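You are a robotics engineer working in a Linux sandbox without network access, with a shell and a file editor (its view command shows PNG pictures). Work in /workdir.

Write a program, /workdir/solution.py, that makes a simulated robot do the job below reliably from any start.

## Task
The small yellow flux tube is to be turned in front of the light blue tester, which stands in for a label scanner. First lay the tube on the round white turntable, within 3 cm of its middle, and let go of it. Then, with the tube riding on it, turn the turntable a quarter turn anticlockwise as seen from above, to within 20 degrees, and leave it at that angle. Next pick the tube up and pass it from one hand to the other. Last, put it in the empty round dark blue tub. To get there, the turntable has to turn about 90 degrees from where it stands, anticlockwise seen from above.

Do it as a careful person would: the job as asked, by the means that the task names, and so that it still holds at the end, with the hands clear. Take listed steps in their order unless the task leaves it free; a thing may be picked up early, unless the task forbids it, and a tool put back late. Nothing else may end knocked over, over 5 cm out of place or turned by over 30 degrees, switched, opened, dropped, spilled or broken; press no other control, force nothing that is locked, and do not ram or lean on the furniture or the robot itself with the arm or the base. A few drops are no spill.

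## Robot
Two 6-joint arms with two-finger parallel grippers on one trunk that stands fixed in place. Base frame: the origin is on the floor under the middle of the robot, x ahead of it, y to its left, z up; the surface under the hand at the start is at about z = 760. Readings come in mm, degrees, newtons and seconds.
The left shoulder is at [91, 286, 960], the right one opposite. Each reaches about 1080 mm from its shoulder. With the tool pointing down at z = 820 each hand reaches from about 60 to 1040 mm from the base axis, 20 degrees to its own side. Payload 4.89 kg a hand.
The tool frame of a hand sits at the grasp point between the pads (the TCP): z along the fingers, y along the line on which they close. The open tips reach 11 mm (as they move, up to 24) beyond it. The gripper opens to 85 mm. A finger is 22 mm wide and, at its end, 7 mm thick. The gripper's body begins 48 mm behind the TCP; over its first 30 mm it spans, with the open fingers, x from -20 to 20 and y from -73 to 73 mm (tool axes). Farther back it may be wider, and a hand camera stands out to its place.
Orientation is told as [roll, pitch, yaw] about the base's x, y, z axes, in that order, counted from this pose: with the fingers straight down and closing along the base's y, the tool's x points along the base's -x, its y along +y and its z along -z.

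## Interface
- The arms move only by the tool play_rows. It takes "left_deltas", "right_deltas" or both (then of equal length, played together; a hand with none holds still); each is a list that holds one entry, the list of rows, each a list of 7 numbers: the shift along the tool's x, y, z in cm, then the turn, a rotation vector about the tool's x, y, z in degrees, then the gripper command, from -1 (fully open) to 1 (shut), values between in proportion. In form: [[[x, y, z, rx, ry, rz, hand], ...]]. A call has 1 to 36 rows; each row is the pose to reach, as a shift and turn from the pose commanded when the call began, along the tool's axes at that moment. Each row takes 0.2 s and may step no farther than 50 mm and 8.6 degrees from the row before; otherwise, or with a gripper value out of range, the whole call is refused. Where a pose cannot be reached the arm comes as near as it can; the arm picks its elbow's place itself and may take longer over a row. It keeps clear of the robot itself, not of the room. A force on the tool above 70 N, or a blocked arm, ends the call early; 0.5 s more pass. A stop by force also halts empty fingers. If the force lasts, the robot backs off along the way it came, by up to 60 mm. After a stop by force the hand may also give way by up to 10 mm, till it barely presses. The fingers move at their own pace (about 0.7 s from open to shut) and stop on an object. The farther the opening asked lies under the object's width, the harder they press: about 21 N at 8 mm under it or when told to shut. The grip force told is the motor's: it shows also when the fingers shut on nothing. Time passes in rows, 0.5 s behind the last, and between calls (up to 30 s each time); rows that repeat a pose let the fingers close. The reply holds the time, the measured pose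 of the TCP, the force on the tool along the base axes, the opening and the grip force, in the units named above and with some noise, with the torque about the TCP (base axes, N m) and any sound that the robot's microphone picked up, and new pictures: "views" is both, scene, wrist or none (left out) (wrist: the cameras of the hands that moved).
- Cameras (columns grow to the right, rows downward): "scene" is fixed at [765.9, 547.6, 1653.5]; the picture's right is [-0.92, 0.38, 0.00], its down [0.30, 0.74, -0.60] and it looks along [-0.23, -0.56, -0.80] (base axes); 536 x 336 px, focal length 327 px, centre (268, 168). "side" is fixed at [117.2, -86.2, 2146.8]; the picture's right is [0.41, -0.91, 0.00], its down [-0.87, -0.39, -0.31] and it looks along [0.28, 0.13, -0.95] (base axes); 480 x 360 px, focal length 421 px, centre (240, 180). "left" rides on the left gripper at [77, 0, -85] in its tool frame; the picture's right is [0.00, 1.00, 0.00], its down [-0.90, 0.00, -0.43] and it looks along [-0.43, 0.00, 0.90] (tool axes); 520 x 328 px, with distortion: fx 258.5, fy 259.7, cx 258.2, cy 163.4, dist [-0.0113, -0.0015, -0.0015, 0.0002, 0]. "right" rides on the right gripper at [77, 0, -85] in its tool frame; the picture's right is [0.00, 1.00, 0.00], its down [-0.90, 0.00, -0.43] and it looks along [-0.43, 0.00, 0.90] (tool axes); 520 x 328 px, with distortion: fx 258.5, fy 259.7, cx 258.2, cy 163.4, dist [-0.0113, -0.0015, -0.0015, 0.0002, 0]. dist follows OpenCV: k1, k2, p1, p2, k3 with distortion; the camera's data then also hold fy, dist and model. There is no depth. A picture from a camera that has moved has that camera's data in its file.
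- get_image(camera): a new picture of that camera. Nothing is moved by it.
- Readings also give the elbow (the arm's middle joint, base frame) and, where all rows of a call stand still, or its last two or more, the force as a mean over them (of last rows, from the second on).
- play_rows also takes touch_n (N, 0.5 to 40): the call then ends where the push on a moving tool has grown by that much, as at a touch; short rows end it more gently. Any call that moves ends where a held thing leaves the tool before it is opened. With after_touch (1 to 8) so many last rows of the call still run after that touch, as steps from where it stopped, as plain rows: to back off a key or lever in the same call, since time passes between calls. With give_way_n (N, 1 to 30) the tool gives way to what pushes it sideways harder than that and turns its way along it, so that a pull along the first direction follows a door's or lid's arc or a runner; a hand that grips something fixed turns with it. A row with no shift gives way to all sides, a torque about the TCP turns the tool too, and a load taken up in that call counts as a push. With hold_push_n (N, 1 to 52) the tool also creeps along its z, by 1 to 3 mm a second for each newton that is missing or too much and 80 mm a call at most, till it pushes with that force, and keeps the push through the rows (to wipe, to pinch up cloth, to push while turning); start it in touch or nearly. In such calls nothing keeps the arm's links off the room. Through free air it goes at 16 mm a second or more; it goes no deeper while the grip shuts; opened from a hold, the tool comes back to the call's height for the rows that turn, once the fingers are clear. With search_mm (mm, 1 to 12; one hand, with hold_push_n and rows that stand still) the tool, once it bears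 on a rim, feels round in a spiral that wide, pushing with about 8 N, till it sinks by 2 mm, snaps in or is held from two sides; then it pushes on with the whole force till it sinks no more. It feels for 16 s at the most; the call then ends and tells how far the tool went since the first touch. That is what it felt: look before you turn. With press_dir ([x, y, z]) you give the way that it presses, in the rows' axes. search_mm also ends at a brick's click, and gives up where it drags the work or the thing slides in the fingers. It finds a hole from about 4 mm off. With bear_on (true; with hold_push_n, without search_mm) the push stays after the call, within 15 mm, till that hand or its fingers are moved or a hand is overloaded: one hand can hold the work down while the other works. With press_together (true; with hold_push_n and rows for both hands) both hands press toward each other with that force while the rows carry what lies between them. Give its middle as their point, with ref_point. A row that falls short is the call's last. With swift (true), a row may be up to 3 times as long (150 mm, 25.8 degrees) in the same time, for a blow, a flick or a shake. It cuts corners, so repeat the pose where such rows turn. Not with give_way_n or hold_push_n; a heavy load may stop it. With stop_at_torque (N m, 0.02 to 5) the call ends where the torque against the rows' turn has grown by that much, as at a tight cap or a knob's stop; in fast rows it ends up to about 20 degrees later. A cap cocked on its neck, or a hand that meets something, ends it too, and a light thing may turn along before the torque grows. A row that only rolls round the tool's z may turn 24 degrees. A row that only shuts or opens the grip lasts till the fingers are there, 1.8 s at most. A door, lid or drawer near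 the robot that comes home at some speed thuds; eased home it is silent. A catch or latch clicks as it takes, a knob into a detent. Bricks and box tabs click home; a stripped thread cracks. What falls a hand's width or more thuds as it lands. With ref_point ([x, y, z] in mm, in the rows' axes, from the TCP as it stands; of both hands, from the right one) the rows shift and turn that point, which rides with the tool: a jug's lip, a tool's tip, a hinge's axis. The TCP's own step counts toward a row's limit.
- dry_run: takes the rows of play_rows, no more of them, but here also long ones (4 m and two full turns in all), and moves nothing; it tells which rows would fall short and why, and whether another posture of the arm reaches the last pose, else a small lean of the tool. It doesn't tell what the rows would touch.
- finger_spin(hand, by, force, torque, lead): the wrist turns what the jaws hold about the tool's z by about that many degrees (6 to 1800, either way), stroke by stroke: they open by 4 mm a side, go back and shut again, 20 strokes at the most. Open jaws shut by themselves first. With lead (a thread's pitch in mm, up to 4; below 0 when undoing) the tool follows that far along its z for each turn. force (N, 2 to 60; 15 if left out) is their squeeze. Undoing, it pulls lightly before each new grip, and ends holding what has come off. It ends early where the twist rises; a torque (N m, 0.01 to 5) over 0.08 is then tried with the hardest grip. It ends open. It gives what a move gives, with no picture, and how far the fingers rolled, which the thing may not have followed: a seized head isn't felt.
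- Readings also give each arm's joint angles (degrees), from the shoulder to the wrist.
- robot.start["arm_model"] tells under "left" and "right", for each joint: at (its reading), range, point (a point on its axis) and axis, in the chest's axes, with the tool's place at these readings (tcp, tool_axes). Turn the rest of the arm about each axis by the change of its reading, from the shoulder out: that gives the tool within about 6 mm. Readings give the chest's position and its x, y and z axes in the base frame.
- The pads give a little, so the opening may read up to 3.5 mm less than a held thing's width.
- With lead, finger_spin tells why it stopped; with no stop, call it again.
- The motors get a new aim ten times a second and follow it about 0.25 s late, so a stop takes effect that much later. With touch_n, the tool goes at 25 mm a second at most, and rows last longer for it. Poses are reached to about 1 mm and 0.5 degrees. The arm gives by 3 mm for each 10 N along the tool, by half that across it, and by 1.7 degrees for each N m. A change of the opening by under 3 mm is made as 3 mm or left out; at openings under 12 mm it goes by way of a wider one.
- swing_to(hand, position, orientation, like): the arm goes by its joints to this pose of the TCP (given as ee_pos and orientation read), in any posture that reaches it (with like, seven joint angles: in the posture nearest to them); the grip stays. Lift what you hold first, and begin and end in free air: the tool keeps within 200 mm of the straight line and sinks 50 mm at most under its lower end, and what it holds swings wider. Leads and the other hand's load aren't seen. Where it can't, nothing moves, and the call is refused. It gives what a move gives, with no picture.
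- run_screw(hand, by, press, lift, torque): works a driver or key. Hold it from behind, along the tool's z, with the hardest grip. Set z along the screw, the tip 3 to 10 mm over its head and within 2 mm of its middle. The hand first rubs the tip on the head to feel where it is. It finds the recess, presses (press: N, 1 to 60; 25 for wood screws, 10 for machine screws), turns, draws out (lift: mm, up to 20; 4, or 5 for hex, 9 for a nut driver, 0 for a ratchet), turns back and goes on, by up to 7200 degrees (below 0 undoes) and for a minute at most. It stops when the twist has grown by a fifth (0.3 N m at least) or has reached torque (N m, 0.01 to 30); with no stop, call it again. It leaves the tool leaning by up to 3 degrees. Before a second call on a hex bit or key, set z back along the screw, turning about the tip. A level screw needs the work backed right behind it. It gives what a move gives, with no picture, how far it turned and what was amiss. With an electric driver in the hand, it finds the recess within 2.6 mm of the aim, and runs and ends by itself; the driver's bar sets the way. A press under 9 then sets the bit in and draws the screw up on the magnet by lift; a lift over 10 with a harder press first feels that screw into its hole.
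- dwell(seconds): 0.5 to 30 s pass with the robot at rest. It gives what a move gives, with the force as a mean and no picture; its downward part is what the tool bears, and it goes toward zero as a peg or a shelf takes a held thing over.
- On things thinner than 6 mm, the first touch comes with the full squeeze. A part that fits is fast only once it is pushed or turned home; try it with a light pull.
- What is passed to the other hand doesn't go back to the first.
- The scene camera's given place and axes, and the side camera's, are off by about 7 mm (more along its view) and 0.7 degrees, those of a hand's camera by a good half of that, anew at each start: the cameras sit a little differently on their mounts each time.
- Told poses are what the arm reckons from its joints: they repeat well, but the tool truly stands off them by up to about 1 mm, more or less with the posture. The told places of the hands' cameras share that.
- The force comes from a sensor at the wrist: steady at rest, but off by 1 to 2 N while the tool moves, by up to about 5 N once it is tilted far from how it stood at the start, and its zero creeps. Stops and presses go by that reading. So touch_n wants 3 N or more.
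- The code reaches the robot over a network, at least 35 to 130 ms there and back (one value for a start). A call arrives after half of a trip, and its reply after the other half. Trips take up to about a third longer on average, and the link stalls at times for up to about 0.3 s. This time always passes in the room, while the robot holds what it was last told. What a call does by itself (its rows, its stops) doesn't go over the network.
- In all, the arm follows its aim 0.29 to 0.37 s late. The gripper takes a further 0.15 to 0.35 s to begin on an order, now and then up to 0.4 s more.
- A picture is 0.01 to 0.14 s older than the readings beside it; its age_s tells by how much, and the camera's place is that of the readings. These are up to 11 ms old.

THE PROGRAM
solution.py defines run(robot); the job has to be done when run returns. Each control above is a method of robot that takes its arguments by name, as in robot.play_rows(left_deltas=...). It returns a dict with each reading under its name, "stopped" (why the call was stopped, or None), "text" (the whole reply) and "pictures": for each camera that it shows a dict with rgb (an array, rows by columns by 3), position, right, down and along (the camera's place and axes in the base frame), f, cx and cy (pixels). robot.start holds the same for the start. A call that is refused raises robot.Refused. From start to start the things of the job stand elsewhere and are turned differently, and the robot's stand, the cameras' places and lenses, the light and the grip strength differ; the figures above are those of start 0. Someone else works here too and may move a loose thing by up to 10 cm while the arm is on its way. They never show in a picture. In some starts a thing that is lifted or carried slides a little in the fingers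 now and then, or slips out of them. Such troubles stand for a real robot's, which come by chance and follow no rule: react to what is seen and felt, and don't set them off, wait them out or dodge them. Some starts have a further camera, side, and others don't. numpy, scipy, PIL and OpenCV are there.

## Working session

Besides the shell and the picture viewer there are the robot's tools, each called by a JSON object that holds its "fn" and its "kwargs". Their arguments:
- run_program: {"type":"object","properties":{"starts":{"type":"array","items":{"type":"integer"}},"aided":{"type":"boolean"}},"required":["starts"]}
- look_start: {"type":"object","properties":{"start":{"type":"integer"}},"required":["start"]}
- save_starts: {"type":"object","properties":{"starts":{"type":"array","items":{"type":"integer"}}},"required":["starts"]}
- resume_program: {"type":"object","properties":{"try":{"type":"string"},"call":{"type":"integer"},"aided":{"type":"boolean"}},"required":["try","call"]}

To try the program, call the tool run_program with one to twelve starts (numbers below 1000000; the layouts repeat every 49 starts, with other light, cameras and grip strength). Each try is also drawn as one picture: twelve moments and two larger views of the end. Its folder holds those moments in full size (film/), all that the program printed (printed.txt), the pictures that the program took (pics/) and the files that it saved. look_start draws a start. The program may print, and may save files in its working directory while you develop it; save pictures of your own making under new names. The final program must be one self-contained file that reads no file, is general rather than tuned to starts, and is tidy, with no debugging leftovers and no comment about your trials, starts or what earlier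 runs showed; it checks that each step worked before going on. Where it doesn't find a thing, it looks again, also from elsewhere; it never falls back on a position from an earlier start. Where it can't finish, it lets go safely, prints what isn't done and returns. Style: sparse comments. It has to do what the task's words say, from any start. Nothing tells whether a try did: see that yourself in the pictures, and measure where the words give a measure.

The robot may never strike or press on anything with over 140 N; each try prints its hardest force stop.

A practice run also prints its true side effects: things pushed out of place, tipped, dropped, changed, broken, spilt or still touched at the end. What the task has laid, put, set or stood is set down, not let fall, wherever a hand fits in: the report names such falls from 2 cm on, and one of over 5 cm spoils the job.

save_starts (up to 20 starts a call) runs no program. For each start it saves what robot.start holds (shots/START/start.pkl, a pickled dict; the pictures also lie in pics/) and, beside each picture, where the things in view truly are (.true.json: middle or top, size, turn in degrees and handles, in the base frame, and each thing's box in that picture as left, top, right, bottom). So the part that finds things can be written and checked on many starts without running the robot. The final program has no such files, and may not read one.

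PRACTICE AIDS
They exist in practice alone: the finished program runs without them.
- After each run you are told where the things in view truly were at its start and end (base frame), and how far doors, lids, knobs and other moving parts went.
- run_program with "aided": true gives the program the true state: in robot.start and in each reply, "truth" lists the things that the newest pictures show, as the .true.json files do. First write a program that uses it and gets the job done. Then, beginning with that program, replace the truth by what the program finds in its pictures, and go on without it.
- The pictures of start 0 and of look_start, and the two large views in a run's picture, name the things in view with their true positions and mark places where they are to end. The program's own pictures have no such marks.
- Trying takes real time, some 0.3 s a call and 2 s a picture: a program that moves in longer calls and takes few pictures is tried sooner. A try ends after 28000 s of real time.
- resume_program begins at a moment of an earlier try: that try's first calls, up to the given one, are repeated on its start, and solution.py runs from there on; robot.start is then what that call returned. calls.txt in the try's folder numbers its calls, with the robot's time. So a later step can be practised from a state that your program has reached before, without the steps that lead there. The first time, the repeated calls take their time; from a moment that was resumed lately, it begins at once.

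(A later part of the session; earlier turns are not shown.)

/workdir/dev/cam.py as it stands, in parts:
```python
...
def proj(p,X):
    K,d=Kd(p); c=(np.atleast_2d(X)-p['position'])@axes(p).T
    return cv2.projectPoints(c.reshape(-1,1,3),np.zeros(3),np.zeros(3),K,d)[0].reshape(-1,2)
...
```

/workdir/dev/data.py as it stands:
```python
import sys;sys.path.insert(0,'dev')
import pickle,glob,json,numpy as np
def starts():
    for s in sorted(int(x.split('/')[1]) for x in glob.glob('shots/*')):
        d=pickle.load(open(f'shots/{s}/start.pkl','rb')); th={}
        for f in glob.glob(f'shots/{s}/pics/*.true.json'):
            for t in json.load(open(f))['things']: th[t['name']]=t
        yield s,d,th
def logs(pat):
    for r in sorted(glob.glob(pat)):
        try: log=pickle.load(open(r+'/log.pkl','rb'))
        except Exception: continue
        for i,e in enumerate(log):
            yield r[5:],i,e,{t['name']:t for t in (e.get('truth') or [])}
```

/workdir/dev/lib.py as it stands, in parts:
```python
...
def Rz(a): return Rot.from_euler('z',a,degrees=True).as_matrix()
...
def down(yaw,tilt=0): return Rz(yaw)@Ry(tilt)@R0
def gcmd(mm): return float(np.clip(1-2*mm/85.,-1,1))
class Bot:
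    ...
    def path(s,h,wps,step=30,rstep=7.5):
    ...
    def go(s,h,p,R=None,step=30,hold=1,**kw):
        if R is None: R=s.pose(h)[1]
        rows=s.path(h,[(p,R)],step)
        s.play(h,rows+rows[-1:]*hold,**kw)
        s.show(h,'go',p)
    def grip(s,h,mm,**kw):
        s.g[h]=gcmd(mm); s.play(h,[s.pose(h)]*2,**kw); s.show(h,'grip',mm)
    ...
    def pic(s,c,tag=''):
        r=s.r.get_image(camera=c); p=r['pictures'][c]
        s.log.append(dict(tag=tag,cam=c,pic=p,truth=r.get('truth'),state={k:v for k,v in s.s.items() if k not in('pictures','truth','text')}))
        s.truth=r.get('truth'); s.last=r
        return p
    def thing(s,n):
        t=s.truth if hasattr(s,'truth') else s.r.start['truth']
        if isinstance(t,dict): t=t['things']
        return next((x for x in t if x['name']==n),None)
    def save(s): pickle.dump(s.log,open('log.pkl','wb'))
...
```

View /workdir/dev/v.png

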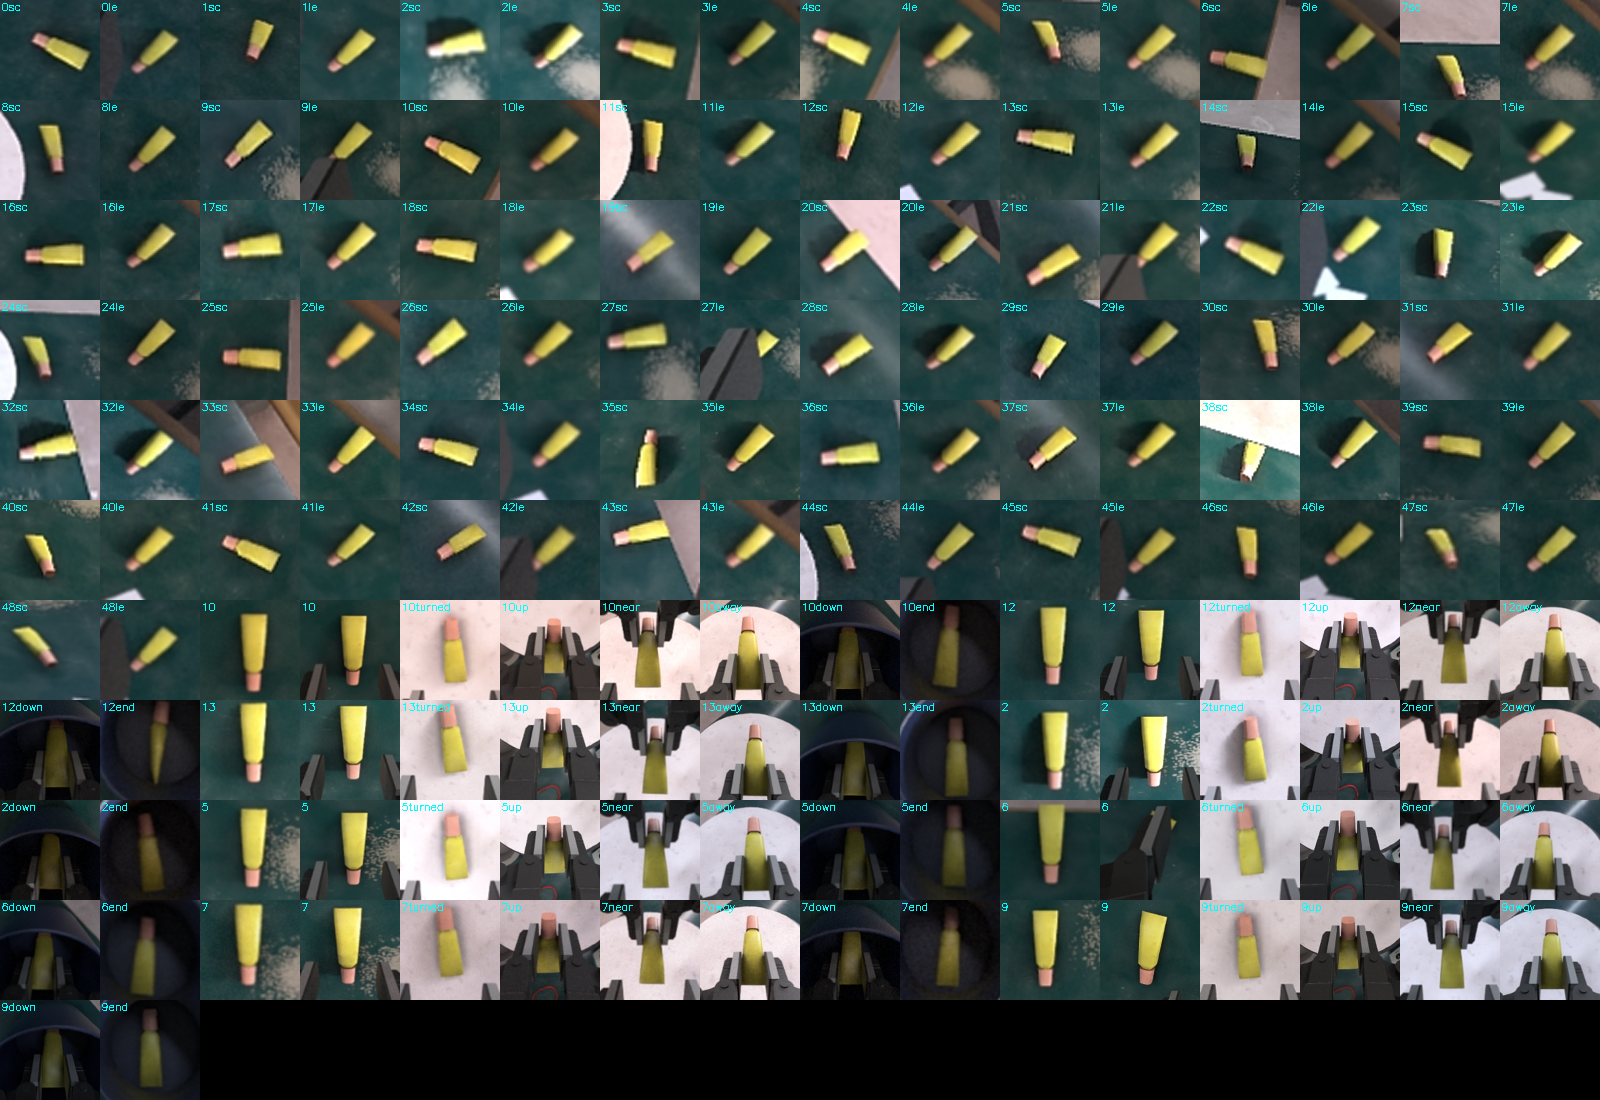

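```bash
cd /workdir; mkdir -p src; cat > src/a_head.py <<'E'
"""Lay the flux tube on the turntable, turn it a quarter, pass the tube on and put it in the tub."""
import cv2
import numpy as np
from scipy.ndimage import map_coordinates
from scipy.optimize import least_squares
from scipy.spatial.transform import Rotation

# Lengths are in mm, angles in degrees, places in the base frame.
BENCH_Z = 760.0
PLATE_R, PLATE_THICK, STAND_R = 100.0, 22.0, 80.0
TUB_R, TUB_WALL, TUB_HEIGHT, TUB_FLOOR = 49.5, 2.5, 85.0, 3.0
UP = np.array([0.0, 0.0, 1.0])


class Unfinished(Exception):
    pass


def rot(axis, angle):
    return Rotation.from_euler(axis, angle, degrees=True).as_matrix()


def turned_by(vector):
    return Rotation.from_rotvec(vector, degrees=True).as_matrix()


def heading(angle):
    return np.array([np.cos(np.radians(angle)), np.sin(np.radians(angle)), 0.0])


def bearing(vector):
    return float(np.degrees(np.arctan2(vector[1], vector[0])))


def wrap(angle):
    return (angle + 180.0) % 360.0 - 180.0


def flat_distance(a, b):
    return np.linalg.norm((np.asarray(a) - b)[..., :2], axis=-1)


def loft(sections):
    a = np.radians(np.arange(0, 360, 22.5))
    return np.vstack([np.c_[np.full(len(a), x), w * np.cos(a), h * np.sin(a)] for x, w, h in sections])


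# The tube's frame: x toward the cap, y across its width. Sections: x, half width, half height.
BODY = loft([(-35.0, 11.0, 0.6), (-24.0, 10.7, 4.0), (12.0, 8.5, 7.0), (16.5, 4.5, 4.5)])
CAP = loft([(16.5, 6.6, 6.6), (34.0, 5.8, 5.8)])
TUBE = np.vstack([BODY, CAP])
TUBE_HALF = 7.0


E
cat > src/b_vision.py <<'E'
class View:
    """A picture with its camera; mount is a correction of the camera's told place and axes."""

    def __init__(self, picture, mount=np.zeros(6)):
        self.picture = picture
        self.rgb = cv2.GaussianBlur(np.asarray(picture["rgb"], np.float32), (0, 0), 0.6)
        self.f = picture["f"]
        self.matrix = np.array([[self.f, 0, picture["cx"]], [0, picture.get("fy", self.f), picture["cy"]], [0, 0, 1]])
        self.dist = np.array(picture.get("dist", np.zeros(5)), float)
        self.set_mount(mount)

    def set_mount(self, mount):
        axes = np.array([self.picture[k] for k in ("right", "down", "along")], float)
        self.eye = np.array(self.picture["position"], float) + mount[:3] @ axes
        self.axes = turned_by(mount[3:]) @ axes

    def pixels(self, points):
        local = (np.atleast_2d(points) - self.eye) @ self.axes.T
        return cv2.projectPoints(local, np.zeros(3), np.zeros(3), self.matrix, self.dist)[0][:, 0]

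    def on_level(self, pixels, z):
        plain = cv2.undistortPoints(np.array(pixels, float).reshape(-1, 1, 2), self.matrix, self.dist)[:, 0]
        rays = np.c_[plain, np.ones(len(plain))] @ self.axes
        return self.eye + rays * ((z - self.eye[2]) / np.minimum(rays[:, 2:], -0.05))

    def shows(self, pixels):
        return np.all((pixels > 1) & (pixels < np.array(self.rgb.shape[1::-1]) - 2), axis=-1)

    def yellow(self):
        r, g, b = cv2.split(self.rgb)
        chroma = np.minimum(r, g) - b
        return (chroma > 0.25 * np.maximum(r, g) + 3) & (np.abs(r - g) < 0.42 * chroma + 2)

    def blue(self):
        r, g, b = cv2.split(cv2.GaussianBlur(self.rgb, (0, 0), 0.8))
        return (b - np.maximum(g, 0.9 * r) > 0.24 * b + 1.5) & (g - r < 0.6 * (b - r))

    def edges(self, mask, pixels, normals, reach):
        """Where the region of the mask ends along each normal, and whether it does end there."""
        t = np.arange(-reach - 2.5, reach + 2.6, 0.5)
        line = pixels[:, None] + normals[:, None] * t[:, None]
        at = [line[..., 1], line[..., 0]]
        colour = np.stack([map_coordinates(c, at, order=1, mode="nearest") for c in cv2.split(self.rgb)], -1)
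        inside = map_coordinates(mask.astype(np.float32), at, order=1, mode="nearest")
        step = np.linalg.norm(colour[:, 6:-4] - colour[:, 4:-6], axis=-1)
        gate = (inside[:, 1:-9] > 0.5) & (inside[:, 10:] < 0.5) & self.shows(line[:, 5:-5])
        score = step * gate * np.exp(-0.5 * (t[5:-5] / reach) ** 2)
        best = score.argmax(1)
        return line[np.arange(len(line)), best + 5], score.max(1) > 1.5


def blobs(mask, least):
    count, labels, stats, _ = cv2.connectedComponentsWithStats(mask.astype(np.uint8))
    for i in range(1, count):
        if stats[i, cv2.CC_STAT_AREA] >= least:
            yield labels == i


def points_of(mask):
    return np.argwhere(mask)[:, ::-1].astype(float)


def border_of(mask):
    contours = cv2.findContours(mask.astype(np.uint8), cv2.RETR_EXTERNAL, cv2.CHAIN_APPROX_NONE)[0]
    return np.vstack(contours)[:, 0].astype(float)


class Pose:
    def __init__(self, place, axes):
        self.place, self.axes = np.array(place, float), axes

    def __mul__(self, other):
        return Pose(self.place + self.axes @ other.place, self.axes @ other.axes)

    def inverse(self):
        return Pose(-self.axes.T @ self.place, self.axes.T)

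    def moved(self, shift):
        return Pose(self.place + shift, self.axes)

    def points(self, local):
        return self.place + np.asarray(local, float) @ self.axes.T

    def direction(self):
        return bearing(self.axes[:, 0])


def tube_masks(view, pose):
    """Body and cap pixels; before a dark ground, burnt-out pixels count as either."""
    pixels = view.pixels(pose.points(TUBE))
    low, high = pixels.min(0), pixels.max(0)
    margin = 0.3 * (high - low).max() + 3
    low, high = np.maximum(low - margin, 0).astype(int), np.maximum(high + margin, 1).astype(int)
    around = view.rgb[low[1]:high[1], low[0]:high[0]].reshape(-1, 3)
    ground = np.median(around, axis=0) if len(around) else np.zeros(3)
    r, g, b = cv2.split(view.rgb)
    burnt = (np.minimum(r, g) > 215) & (ground.min() < 140)
    redness = max(0.1, (ground[0] - ground[1]) / (ground[0] + 10) + 0.08)
    return view.yellow() | burnt, ((r - g > redness * (r + 10)) & (b < g + 0.4 * (r - g))) | burnt


def outline(view, pose, part, other):
    """Points of a part's outline that the other part leaves free, with their pixels and outward normals."""
    pixels = view.pixels(pose.points(part))
    corner = cv2.convexHull(pixels.astype(np.float32), returnPoints=False)[:, 0]
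    corner = np.r_[corner, corner[0]]
    sides = np.diff(pixels[corner], axis=0)
    run = np.r_[0, np.cumsum(np.linalg.norm(sides, axis=1))]
    at = np.linspace(0, run[-1], len(part), endpoint=False)
    local = np.stack([np.interp(at, run, part[corner, k]) for k in range(3)], 1)
    side = sides[np.searchsorted(run, at, side="right") - 1]
    normals = np.c_[side[:, 1], -side[:, 0]] / np.linalg.norm(side, axis=1, keepdims=True)
    pixels = view.pixels(pose.points(local))
    hull = cv2.convexHull(view.pixels(pose.points(other)).astype(np.float32))
    free = np.array([cv2.pointPolygonTest(hull, tuple(p), True) < -2 for p in pixels])
    return local[free], pixels[free], normals[free]


def fit_tube(views, guess, leeway):
    """Fit the tube's shape to its edges. leeway: how far it may be off the guess, along and about its own axes.

    Returns the pose and the shares of the body's and the cap's outline that were seen where they belong."""
    def pose_of(d):
        return guess * Pose(d[:3], turned_by(d[3:]))

    def misses(d):
        pose = pose_of(d)
        return [((v.pixels(pose.points(x)) - at) * n).sum(1) * found for v, x, at, n, found in marks]

    masks = [tube_masks(v, guess) for v in views]
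    d = np.zeros(6)
    for reach in (7.0, 4.0, 2.0, 1.5):
        marks = []
        for view, pair in zip(views, masks):
            scale = view.f / np.linalg.norm(guess.place - view.eye)
            for mask, part, other in zip(pair, (BODY, CAP), (CAP, BODY)):
                local, pixels, normals = outline(view, pose_of(d), part, other)
                if len(local):
                    at, found = view.edges(mask, pixels, normals, max(2, round(reach * scale)))
                    marks.append((view, local, at, normals, found))
                else:
                    marks.append((view, part[:1], np.zeros((1, 2)), np.zeros((1, 2)), np.zeros(1, bool)))
        soft = reach / 2.5

        def residuals(d):
            miss = np.concatenate(misses(d)) / soft
            return np.r_[0.5 * np.sign(miss) * np.sqrt(np.log1p(miss ** 2)), d / leeway]

        d = least_squares(residuals, d, method="lm", diff_step=None, max_nfev=60).x
    hits = [m[4] & (np.abs(e) < 1.3) for m, e in zip(marks, misses(d))]
    return pose_of(d), np.concatenate(hits[0::2]).mean(), np.concatenate(hits[1::2]).mean()


def tube_guesses(view, z):
    """Yellow patches that would have about the size of the tube's body if they lay at this height."""
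    for blob in blobs(view.yellow(), 10):
        points = view.on_level(points_of(blob), z)
        middle = points.mean(0)
        spread, axes = np.linalg.eigh(np.cov(points[:, :2].T))
        width, length = np.sqrt(12 * np.maximum(spread, 0))
        if 25 < length < 80 and 5 < width < 42:
            yield middle, bearing(axes[:, 1]), np.hypot(np.log(length / 48), 0.5 * np.log(width / 20))


def lying_tubes(view, z, z_leeway=4.0):
    """Tubes that lie with their middle at about this height, as (pose, score), the best first."""
    found = []
    for middle, angle, _ in sorted(tube_guesses(view, z), key=lambda g: g[2])[:3]:
        for direction in (angle, angle + 180):
            guess = Pose(middle + 10 * heading(direction), rot("z", direction))
            pose, body, cap = fit_tube([view], guess, np.array([10, 10, z_leeway, 8, 2, 15]))
            found.append((pose, body + 0.5 * cap))
    return sorted(found, key=lambda f: -f[1])


E
cat > dev/t_tube.py <<'E'
import sys;sys.path.insert(0,'dev')
from data import *
exec(open('src/a_head.py').read()+open('src/b_vision.py').read())
import time,collections
print(collections.Counter((c,p.get('model'),p['rgb'].shape) for s,d,th in starts() for c,p in d['pictures'].items() if c in('left','right')), [ (round(d['pictures']['left']['f']),) for s,d,th in starts()][:12])
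tiles=[]
for r,i,e,th in logs('runs/00[4-7]*'):
    t=th.get('yellow flux tube'); h=e['cam']
    if not t or h=='scene' or 'box' not in t or e['state'][h+'_grip_force']>5 or t['centre'][2]>930 or e['tag'] in('open','tt side'): continue
    if r.startswith('005') and i>0 and i<15: continue
    v=View(e['pic']); t0=time.time(); f=lying_tubes(v,t['centre'][2]); dt=time.time()-t0
    if not f: print(r,i,e['tag'],'none'); continue
    p,sc=f[0]; T=Pose(t['centre'],rot('z',t['yaw']))
    print(r[4:],i,e['tag'],'d',round(np.linalg.norm(v.eye-p.place)),(T.inverse()*p).place.round(1),round(wrap(p.direction()-t['yaw']),1),[round(x[1],2) for x in f[:3]],round(dt,2))
E
python3 dev/t_tube.py | sed 's/np.float64//g' | cut -c1-130 | head -70
```

```text
Counter({('right', 'radial', (328, 520, 3)): 49, ('left', 'radial', (328, 520, 3)): 49}) [(258,), (258,), (258,), (258,), (258,), 
```

```bash
cd /workdir; sed -i "s/ or 'box' not in t//; /^print(coll/d" dev/t_tube.py; python3 dev/t_tube.py | sed 's/np.float64//g' | cut -c1-130 | head -70
```

```text
start1 0  d 344 [-1.3 -0.8 -0.4] 0.1 [(1.5), (0.74)] 0.16
start1 1 top d 224 [ 0.4 -0.7 -1.9] -0.0 [(1.5), (0.61)] 0.2
start1 2 top d 217 [ 0.4  0.9 -2.9] 0.0 [(1.5), (0.56)] 0.17
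start1 3 top d 145 [-1.1 -1.2  2.5] 0.2 [(1.48), (0.47)] 0.22
start1 4 side d 133 [1.1 0.6 0.6] 3.6 [(0.93), (0.61)] 0.41
start1 6 tt top d 429 [-1.6  1.2 -1.9] 1.5 [(1.48), (0.73)] 0.2
004_start1 7 tub none
004_start1 8 tub none
start4 0  d 297 [-2.3 -1.6 -2.8] -0.6 [(1.5), (0.7)] 0.18
start4 15  d 172 [-0.6 -1.7 -3.2] -0.6 [(1.48), (0.57)] 0.22
start3 0  d 317 [-2.3  0.6 -4.1] 0.0 [(1.5), (0.74)] 0.2
start3 1  d 162 [-1.6  1.  -4.1] 0.1 [(1.48), (0.49)] 0.19
start3 5  d 131 [-2.5  1.4 -4.8] -0.6 [(1.26), (0.44)] 0.23
start3 6  d 171 [-2.3  1.3 -6.5] -0.7 [(1.32), (0.61)] 0.35
start3 7 turned d 201 [  1.5  -0.7 -10.4] 0.3 [(1.44), (0.56)] 0.2
start3 22 end d 319 [-3.7  2.6 -0.5] 1.0 [(1.08), (0.61)] 0.14
start10 0  d 318 [ 4.7  3.5 -2.5] 0.1 [(1.5), (0.75)] 0.16
start10 1  d 164 [ 4.4  3.1 -3.3] 0.1 [(1.5), (0.54)] 0.22
start10 5  d 135 [ 3.8  4.  -4.7] -0.1 [(1.32), (0.42)] 0.24
start10 6  d 174 [ 3.7  3.5 -4.8] -0.2 [(1.42), (0.57)] 0.34
start10 7 turned d 204 [ -6.5  -2.8 -10. ] 0.1 [(1.44), (0.6)] 0.23
start10 22 end d 323 [ 2.2  1.6 -4.4] 0.4 [(1.46), (0.74)] 0.22
start12 0  d 318 [-0.8  2.8 -4.7] -0.2 [(1.5), (0.68)] 0.18
start12 1  d 165 [ 0.5  1.2 -6. ] -0.1 [(1.5), (0.5)] 0.17
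start12 5  d 134 [-1.   1.5 -6.6] -0.3 [(1.24), (0.49)] 0.24
start12 6  d 173 [-1.1  2.3 -7. ] -0.5 [(1.34), (0.58)] 0.31
start12 7 turned d 203 [ -0.   -0.6 -10.7] -0.4 [(1.44), (0.59)] 0.33
start12 22 end d 316 [ 6.2 -2.7 -1.8] -4.0 [(0.96), (0.32)] 0.18
start13 0  d 316 [-4.6  3.2 -2.7] 0.4 [(1.5), (0.74)] 0.13
start13 1  d 159 [-4.2  3.  -1.8] 0.5 [(1.48), (0.51)] 0.17
start13 5  d 127 [-2.8  2.8 -2.7] -0.4 [(1.34), (0.45)] 0.3
start13 6  d 167 [-3.   2.8 -3.4] -0.5 [(1.44), (0.54)] 0.31
start13 7 turned d 199 [ 5.5 -2.5 -8.5] -0.2 [(1.48), (0.65)] 0.17
start13 22 end d 322 [-8.1 -5.7 -5.9] -0.1 [(1.46), (0.77)] 0.21
start2 0  d 318 [ 2.8  4.6 -3.2] 0.2 [(1.5), (0.79)] 0.19
start2 1  d 163 [ 4.8  3.7 -1.9] 0.6 [(1.46), (0.47)] 0.2
start2 5  d 131 [ 5.3  3.9 -3.1] 0.1 [(1.13), (0.44)] 0.25
start2 6  d 171 [ 5.3  3.8 -4.6] -0.0 [(1.36), (0.56)] 0.27
start2 7 turned d 200 [-5.6 -2.8 -2.9] 0.9 [(1.17), (0.56)] 0.29
start2 22 end d 322 [-4.1  1.1 -5. ] -0.6 [(1.31), (1.02)] 0.23
start5 0  d 315 [ 0.1  2.9 -2.4] -0.4 [(1.5), (0.68)] 0.15
start5 1  d 161 [ 1.3  3.6 -0.9] -0.3 [(1.5), (0.55)] 0.26
start5 5  d 127 [ 1.2  3.4 -2.1] -0.4 [(1.42), (0.51)] 0.29
start5 6  d 166 [ 1.1  2.9 -2.6] -0.7 [(1.44), (0.6)] 0.22
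start5 7 turned d 203 [-2.2 -3.8 -7.7] -0.6 [(1.38), (0.61)] 0.18
start5 22 end d 320 [ 1.1 -3.6 -4.2] 0.8 [(1.38), (0.77)] 0.25
start6 0  d 315 [-3.7  1.4 -1.7] -0.2 [(1.48), (0.72)] 0.18
007_start6 1  none
start6 2  d 333 [-4.  -1.6 -0.2] -0.7 [(1.5), (0.69)] 0.16
start6 3  d 157 [-4.6 -0.2  0.7] -1.2 [(1.48), (0.45)] 0.2
start6 7  d 125 [-1.4  0.1  0.4] -0.6 [(1.4), (0.44)] 0.21
start6 8  d 165 [-1.4  0.2 -0. ] -0.5 [(1.46), (0.57)] 0.2
start6 9 turned d 200 [ 3.9  1.2 -7.6] -0.7 [(1.5), (0.6)] 0.24
start6 24 end d 323 [-8.1  4.  -4.7] -0.4 [(1.3), (0.74)] 0.44
start7 0  d 312 [-3.4 -1.2  0.5] -0.2 [(1.5), (0.81)] 0.17
start7 1  d 154 [-3.6 -1.7  3.4] -0.1 [(1.5), (0.5)] 0.27
start7 5  d 124 [-1.9 -2.   1.9] -0.7 [(1.35), (0.4)] 0.23
start7 6  d 163 [-2.2 -1.6  0.8] -0.7 [(1.44), (0.61)] 0.24
start7 7 turned d 197 [ 3.6  1.2 -5.6] -0.7 [(1.48), (0.69)] 0.12
start7 22 end d 321 [ 0.4  0.2 -4.9] 0.6 [(1.31), (0.72)] 0.23
start9 0  d 320 [ 2.  -4.1 -5.2] -0.1 [(1.39), (0.7)] 0.2
start9 1  d 159 [ 3.9 -1.4 -3.1] -1.4 [(1.26), (0.54)] 0.24
start9 2  d 317 [ 2.7 -3.6 -4.5] -1.2 [(1.43), (0.67)] 0.21
start9 3  d 166 [ 3.7 -2.4 -7.2] -0.4 [(1.48), (0.5)] 0.25
start9 7  d 136 [ 3.7 -2.2 -8.5] 0.0 [(1.38), (0.49)] 0.22
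start9 8  d 173 [ 3.2 -2.6 -7.5] 0.1 [(1.48), (0.53)] 0.29
start9 9 turned d 201 [ 0.7  2.9 -8. ] -0.3 [(1.22), (0.62)] 0.29
start9 24 end d 321 [-1.  -0.4 -4.5] 0.2 [(1.27), (0.75)] 0.24
```

```bash
cd /workdir; cat > dev/t_dims.py <<'E'
import sys;sys.path.insert(0,'dev')
from data import *
exec(open('src/a_head.py').read()+open('src/b_vision.py').read())
obs=[]
for r,i,e,th in logs('runs/00[4-7]*'):
    t=th.get('yellow flux tube'); h=e['cam']
    if not t or h=='scene' or t['tilt']>60 or e['tag'] in('open','end','at','both','passed','down','up','pick2','far'): continue
    if r.startswith('005') and i>0 and i<15: continue
    v=View(e['pic']); pitch=t['tilt'] if t['tilt']>10 else -t['tilt']
    T=Pose(t['centre'],rot('z',t['yaw'])@rot('y',pitch))
    if np.linalg.norm(v.eye-T.place)>260 or not v.shows(v.pixels(T.points(TUBE))).all(): continue
    p,a,b=fit_tube([v],T,np.array([5,5,5,3,2,2]))
    if a<.7: continue
    E=[]
    for m,part,other in zip(tube_masks(v,p),(BODY,CAP),(CAP,BODY)):
        l,px,n=outline(v,p,part,other); at,f=v.edges(m,px,n,4); E.append(at[f])
    obs.append((r,v,T,E))
print(len(obs)); runs=sorted({o[0] for o in obs})
def model(q):
    return loft([(q[0],q[1],0.6),(q[2],q[3],q[4]),(q[5],q[6],q[7]),(q[8],4.5,4.5)]),loft([(q[8],q[9],q[9]),(q[10],q[11],q[11])])
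q0=np.array([-35,11,-24,10.7,4,12,8.5,7,16.5,6.6,34,5.8])
def dist(px,at):
    h=px[cv2.convexHull(px.astype(np.float32),returnPoints=False)[:,0]]; s=np.roll(h,-1,0)-h
    n=np.c_[s[:,1],-s[:,0]]/np.linalg.norm(s,axis=1,keepdims=True)
    return (at@n.T-(h*n).sum(1)).max(1) if len(at) else np.zeros(0)
def res1(o,M,d):
    p=Pose(o[2].place+d[:3],o[2].axes@turned_by(d[3:]))
    m=np.concatenate([dist(o[1].pixels(p.points(x)),at) for x,at in zip(M,o[3])])
    return np.r_[np.sign(m)*np.sqrt(np.log1p((m/.7)**2)),d/np.array([3,3,3,3,1,1])]
from scipy.sparse import lil_matrix
def res(x):
    M=model(x[:12]); return np.concatenate([res1(o,M,x[12+6*k:18+6*k]) for k,o in enumerate(obs)]+[(x[:12]-q0)/2])
x0=np.r_[q0,np.zeros(6*len(obs))]; ns=[sum(map(len,o[3]))+6 for o in obs]; S=lil_matrix((sum(ns)+12,len(x0))); S[:,:12]=1; a=0
for k,n in enumerate(ns): S[a:a+n,12+6*k:18+6*k]=1; a+=n
r=least_squares(res,x0,jac_sparsity=S,max_nfev=60); print(r.x[:12].round(2), np.sum(res(x0)**2),2*r.cost); print(r.x[12:].reshape(-1,6).mean(0).round(2),r.x[12:].reshape(-1,6).std(0).round(2))
E
time python3 dev/t_dims.py
```

```text
99
[-34.93  10.43 -21.81  10.28   7.15  10.44   8.1   10.95  15.31   6.5
  31.41   5.62] 23896.616100193263 4193.684354152905
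[-0.26  1.58 -0.16  0.05 -0.32  0.  ] [3.45 2.82 3.93 1.05 0.87 0.82]
real	0m44.338s
user	0m43.622s
sys	0m0.714s
```

```bash
cd /workdir; python3 - <<'E'
s=open('src/a_head.py').read()
s=s.replace("[(-35.0, 11.0, 0.6), (-24.0, 10.7, 4.0), (12.0, 8.5, 7.0), (16.5, 4.5, 4.5)]","[(-35.0, 10.5, 0.6), (-23.0, 10.3, 6.0), (10.7, 8.2, 9.5), (15.4, 4.5, 4.5)]").replace("[(16.5, 6.6, 6.6), (34.0, 5.8, 5.8)]","[(15.4, 6.5, 6.5), (31.6, 5.6, 5.6)]")
open('src/a_head.py','w').write(s)
s=open('dev/t_dims.py').read()
s=s.replace("q0=np.array([-35,11,-24,10.7,4,12,8.5,7,16.5,6.6,34,5.8])","q0=np.array([-35,10.5,-23,10.3,6,10.7,8.2,9.5,15.4,6.5,31.6,5.6])").replace("if a<.7: continue","if a<.5: continue").replace("    obs.append((r,v,T,E))","    obs+=[(r,v,T,E)]*(6 if e['tag']=='side' else 1)")
open('dev/t_dims.py','w').write(s)
E
python3 dev/t_dims.py; python3 dev/t_tube.py | sed 's/np.float64//g' | cut -c1-130 | grep -E "side|turned|start2 "
```

```text
113
[-34.88  10.37 -22.11  10.28   8.19  10.41   8.14  10.03  15.39   6.58
  31.5    5.62] 27153.273252720763 4599.852425113819
[-0.1   1.27 -0.17  0.03 -0.37  0.1 ] [3.13 2.87 3.92 1.21 1.01 0.75]
start1 4 side d 130 [ 1.9 -1.4  3.6] 3.8 [(1.25), (0.78)] 0.22
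start3 7 turned d 197 [ 3.6 -0.9 -7.1] 0.4 [(1.48), (0.65)] 0.31
start10 7 turned d 201 [-4.4 -2.9 -6.8] 0.1 [(1.48), (0.65)] 0.27
start12 7 turned d 199 [ 2.9 -0.7 -7.1] -0.4 [(1.44), (0.65)] 0.31
start13 7 turned d 196 [ 7.4 -2.6 -5.3] -0.1 [(1.46), (0.71)] 0.21
start2 0  d 314 [2.8 4.6 0.7] 0.2 [(1.5), (0.77)] 0.18
start2 1  d 159 [3.4 3.7 2.4] 0.6 [(1.48), (0.49)] 0.23
start2 5  d 127 [3.9 3.9 0.5] 0.1 [(1.25), (0.44)] 0.29
start2 6  d 167 [ 4.3  3.7 -0.3] -0.0 [(1.34), (0.57)] 0.22
start2 7 turned d 203 [-3.6 -2.7 -6.3] 0.7 [(1.39), (0.6)] 0.15
start2 22 end d 322 [-1.9  1.1 -4.8] -0.2 [(1.5), (1.06)] 0.17
start5 7 turned d 198 [ 0.9 -3.9 -3.7] -0.6 [(1.42), (0.61)] 0.19
start6 9 turned d 194 [ 6.9  0.9 -3.3] -0.6 [(1.48), (0.59)] 0.25
start7 7 turned d 193 [ 6.2  0.9 -2.1] -0.5 [(1.48), (0.65)] 0.17
start9 9 turned d 201 [ 0.   2.8 -7.8] -0.6 [(1.4), (0.64)] 0.21
```

```bash
cd /workdir; cat > dev/e4.py <<'E'
def run(robot):
    b=Bot(robot); L='left'
    import io,contextlib
    with contextlib.redirect_stdout(io.StringIO()):
        c=np.array(b.thing('yellow flux tube')['centre']); tt=np.array(b.thing('turntable plate')['top'])
        b.go('right',[420,-330,1100],down(0))
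        b.g[L]=gcmd(40); R=down(-45)
        b.go(L,c+[0,0,220],R); b.go(L,c+[0,0,55],R); b.go(L,[c[0],c[1],785],R,step=10); b.grip(L,0); b.go(L,[c[0],c[1],975],R)
        R=down(-90); b.go(L,tt+[0,0,60],R); b.go(L,tt+[0,0,36],R); b.go(L,tt+[0,0,15],R,step=3,touch_n=3,hold=0); b.grip(L,85); b.go(L,tt+[0,0,100],R)
        for yaw in (-90,-45,0,45,90):
            b.go(L,tt+[0,0,90],down(yaw))
            for tilt in (20,-20,-42):
                b.go(L,tt+[0,0,45]+Rz(yaw)@[-12 if tilt<0 else 0,0,0],down(yaw,tilt),hold=2); b.pic(L,f'{yaw} {tilt}')
            b.go(L,tt+[0,0,90],down(yaw))
    b.save()
E
cat dev/lib.py dev/e4.py > solution.py
```

```text
(no output)
```

{"fn": "run_program", "kwargs": {"starts": [5], "aided": true}}

```text
start 5: the program ran to its end; ended at 75 s after 51 calls; force stops 0; side effects: none; picture: runs/008_start5/film.png
truly, at the start (base frame, mm): yellow flux tube middle [793.0, 395.0, 767.0], turned -45.0 degrees; turntable plate top [721.0, 127.0, 912.0], turned -135.0 degrees; turntable middle [721.0, 127.0, 906.0], turned to 0.0 degrees (shut 0.0, open 360.0); dark blue tub middle [329.0, -63.0, 803.0], turned -77.0 degrees; turntable base middle [721.0, 127.0, 895.0], turned -135.0 degrees; unwound stator core middle [721.0, 127.0, 825.0], turned -135.0 degrees; red test probe middle [432.0, -219.0, 769.0], turned 135.0 degrees
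truly, at the end (base frame, mm): yellow flux tube middle [720.0, 128.0, 919.0], turned -90.0 degrees; turntable plate top [721.0, 127.0, 912.0], turned -135.0 degrees; turntable middle [721.0, 127.0, 906.0], turned to -0.0 degrees (shut 0.0, open 360.0); dark blue tub middle [329.0, -63.0, 803.0], turned -77.0 degrees; turntable base middle [721.0, 127.0, 895.0], turned -135.0 degrees; unwound stator core middle [721.0, 127.0, 825.0], turned -135.0 degrees; coil tester test key middle [836.0, -83.0, 796.0], slid to -0.0 (shut 0.0, open 2.0); phase insulation paper middle [937.0, 178.0, 760.0], its own corners [[943.0, 198.0, 760.0], [910.0, 158.0, 760.0], [910.0, 158.0, 760.0], [967.0, 167.0, 760.0]], 100% lying open; red test probe middle [432.0, -219.0, 769.0], turned 135.0 degrees; phase insulation paper middle [944.0, 242.0, 760.0], its own corners [[944.0, 274.0, 760.0], [916.0, 262.0, 760.0], [943.0, 208.0, 760.0], [964.0, 241.0, 760.0]], 100% lying open; phase insulation paper middle [968.0, 278.0, 760.0], its own corners [[963.0, 307.0, 760.0], [946.0, 257.0, 761.0], [971.0, 254.0, 760.0], [988.0, 280.0, 761.0]], 100% lying open; probe lead middle [612.0, -339.0, 764.0]; earth lead middle [729.0, -182.0, 766.0]; coil tester middle [969.0, -92.0, 828.0], turned -135.0 degrees; phase insulation paper middle [1007.0, 295.0, 760.0], its own corners [[1031.0, 318.0, 760.0], [978.0, 303.0, 760.0], [1002.0, 275.0, 760.0], [1036.0, 288.0, 760.0]], 100% lying open; test voltage dial middle [721.0, -403.0, 820.0], turned to 0.0 degrees (shut 0.0, open 100.0)
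truly, parts that move: turntable turns from 0 (shut) to 360 (open) degrees: 0 at the start, 0 to 0 on the way, -0 at the end; test voltage dial turns from 0 (shut) to 100 (open) degrees: 0 at the start, 0 to 0 on the way, 0 at the end; coil tester power key slides from 0 (shut) to 2 (open) mm: -0 at the start, -0 to -0 on the way, -0 at the end; coil tester test key slides from 0 (shut) to 2 (open) mm: -0 at the start, -0 to -0 on the way, -0 at the end
```

```bash
cd /workdir; cat > dev/t_ov.py <<'E'
import sys;sys.path.insert(0,'dev')
from data import *
exec(open('src/a_head.py').read()+open('src/b_vision.py').read())
tiles=[]
for r,i,e,th in logs('runs/008*'):
    t=th['yellow flux tube']; v=View(e['pic']); T=Pose(t['centre'],rot('z',t['yaw']))
    p,a,b=fit_tube([v],T,np.array([5,5,5,3,2,2])); c=v.pixels(p.place)[0]
    im=cv2.resize(cv2.getRectSubPix(e['pic']['rgb'],(140,140),tuple(map(float,c))),(280,280),interpolation=cv2.INTER_CUBIC)
    for part in(BODY,CAP):
        for q in outline(v,p,part,CAP if part is BODY else BODY)[1]: cv2.circle(im,tuple(np.round((q-c)*2+139.5).astype(int)),0,(0,0,255),-1)
    cv2.putText(im,f"{e['tag']} {a:.2f} {b:.2f} {(T.inverse()*p).place.round().tolist()}",(1,12),0,.42,(255,0,0),1); tiles.append(im)
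cv2.imwrite('dev/v.png',np.hstack([np.vstack(tiles[i:i+3]) for i in range(0,15,3)])[:,:,::-1]); print(t)
E
python3 dev/t_ov.py
```

```text
{'name': 'yellow flux tube', 'centre': [720.0, 128.0, 919.0], 'size': [66.0, 22.0, 14.0], 'yaw': -90.0, 'tilt': 3, 'foot_top_z': [911.0, 926.0]}
```

View /workdir/dev/v.png

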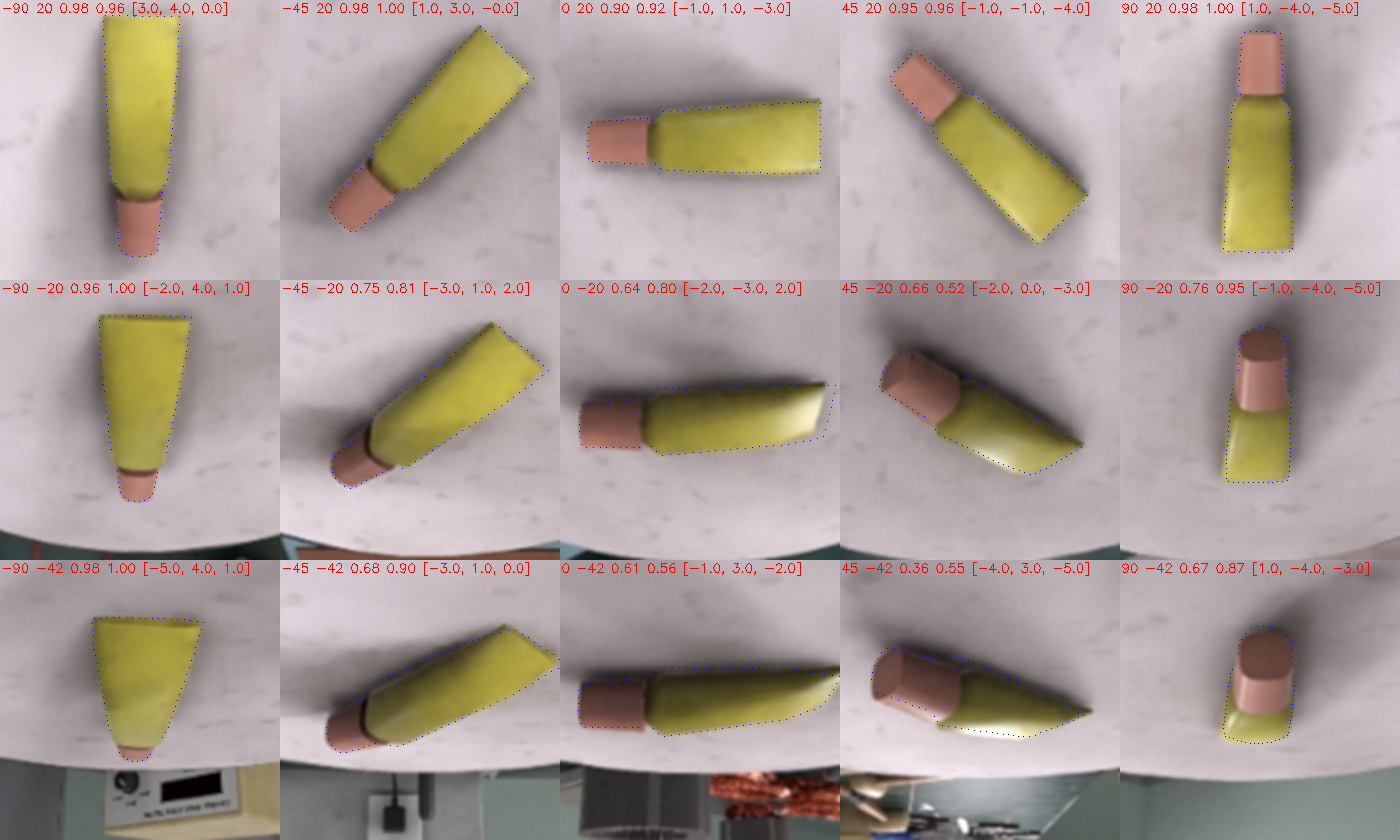

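```bash
cd /workdir; python3 - <<'E'
s=open('src/a_head.py').read()
s=s.replace("w * np.cos(a), h * np.sin(a)] for x, w, h in sections","w * np.cos(a), z + h * np.sin(a)] for x, z, w, h in sections")
s=s.replace("Sections: x, half width","Sections: x, z, half width")
s=s.replace("[(-35.0, 10.5, 0.6), (-23.0, 10.3, 6.0), (10.7, 8.2, 9.5), (15.4, 4.5, 4.5)]","[(-33.0, -6.0, 10.7, 0.7), (-22.0, -2.5, 10.4, 4.5), (12.0, 0.0, 8.3, 7.0), (17.0, 0.0, 4.5, 4.5)]").replace("[(15.4, 6.5, 6.5), (31.6, 5.6, 5.6)]","[(17.0, 0.0, 6.6, 6.6), (33.0, 0.0, 5.7, 5.7)]")
open('src/a_head.py','w').write(s)
s=open('dev/t_dims.py').read()
s=s.replace("q0=np.array([-35,10.5,-23,10.3,6,10.7,8.2,9.5,15.4,6.5,31.6,5.6])","q0=np.array([-33,10.7,-22,10.4,4.5,12,8.3,7,17,6.6,33,5.7,-6,-2.5,0,0])")
s=s.replace("loft([(q[0],q[1],0.6),(q[2],q[3],q[4]),(q[5],q[6],q[7]),(q[8],4.5,4.5)]),loft([(q[8],q[9],q[9]),(q[10],q[11],q[11])])","loft([(q[0],q[12],q[1],0.7),(q[2],q[13],q[3],q[4]),(q[5],q[14],q[6],q[7]),(q[8],q[15],4.5,4.5)]),loft([(q[8],q[15],q[9],q[9]),(q[10],q[15],q[11],q[11])])")
s=s.replace("x[:12]","x[:16]").replace("12+6*k:18+6*k","16+6*k:22+6*k").replace("sum(ns)+12","sum(ns)+16").replace("S[:,:12]","S[:,:16]").replace("x[12:]","x[16:]").replace("00[4-7]*","00[4-8]*").replace("(6 if e['tag']=='side' else 1)","(2 if r.startswith('008') else 1)").replace("else -t['tilt']","else 0")
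open('dev/t_dims.py','w').write(s)
E
python3 dev/t_dims.py; python3 dev/t_tube.py | sed 's/np.float64//g' | cut -c1-130 | grep -E "side|turned|start2 "
```

```text
138
[-33.55  10.83 -22.04  10.29   1.53  11.76   8.1    7.7   16.3    6.65
  32.34   5.68  -5.49  -0.76   0.5   -0.04] 33167.99784886684 5031.172626744188
[ 0.09  1.21 -0.07  0.05 -0.01 -0.13] [3.17 2.62 3.38 1.88 0.63 0.52]
start1 4 side d 126 [-0.5 -2.9  6.2] -0.5 [(1.17), (0.61)] 0.3
start3 7 turned d 194 [ 2.  -1.  -2.5] 0.4 [(1.48), (0.69)] 0.2
start10 7 turned d 197 [-5.8 -3.  -2.3] 0.2 [(1.48), (0.64)] 0.21
start12 7 turned d 195 [ 0.9 -0.7 -2.7] -0.5 [(1.48), (0.62)] 0.23
start13 7 turned d 191 [ 6.4 -2.8 -0.1] -0.1 [(1.48), (0.59)] 0.29
start2 0  d 315 [1.8 4.6 0.2] 0.5 [(1.5), (0.79)] 0.18
start2 1  d 160 [3.5 3.7 1.5] 0.6 [(1.46), (0.47)] 0.25
start2 5  d 128 [ 4.1  3.9 -0. ] 0.1 [(1.18), (0.46)] 0.27
start2 6  d 169 [ 4.6  3.8 -2.2] -0.2 [(1.4), (0.46)] 0.3
start2 7 turned d 198 [-4.2 -2.9 -1. ] 0.8 [(1.39), (0.56)] 0.2
start2 22 end d 320 [-4.1  1.1 -2.3] -0.7 [(1.48), (1.0)] 0.21
start5 7 turned d 196 [-1.3 -4.   0.2] -0.5 [(1.48), (0.64)] 0.19
start6 9 turned d 190 [6.  0.6 2.1] -0.6 [(1.5), (0.62)] 0.18
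start7 7 turned d 188 [5.1 0.7 3.1] -0.6 [(1.48), (0.67)] 0.17
start9 9 turned d 198 [-2.1  2.6 -3.8] -0.6 [(1.5), (0.65)] 0.15
```

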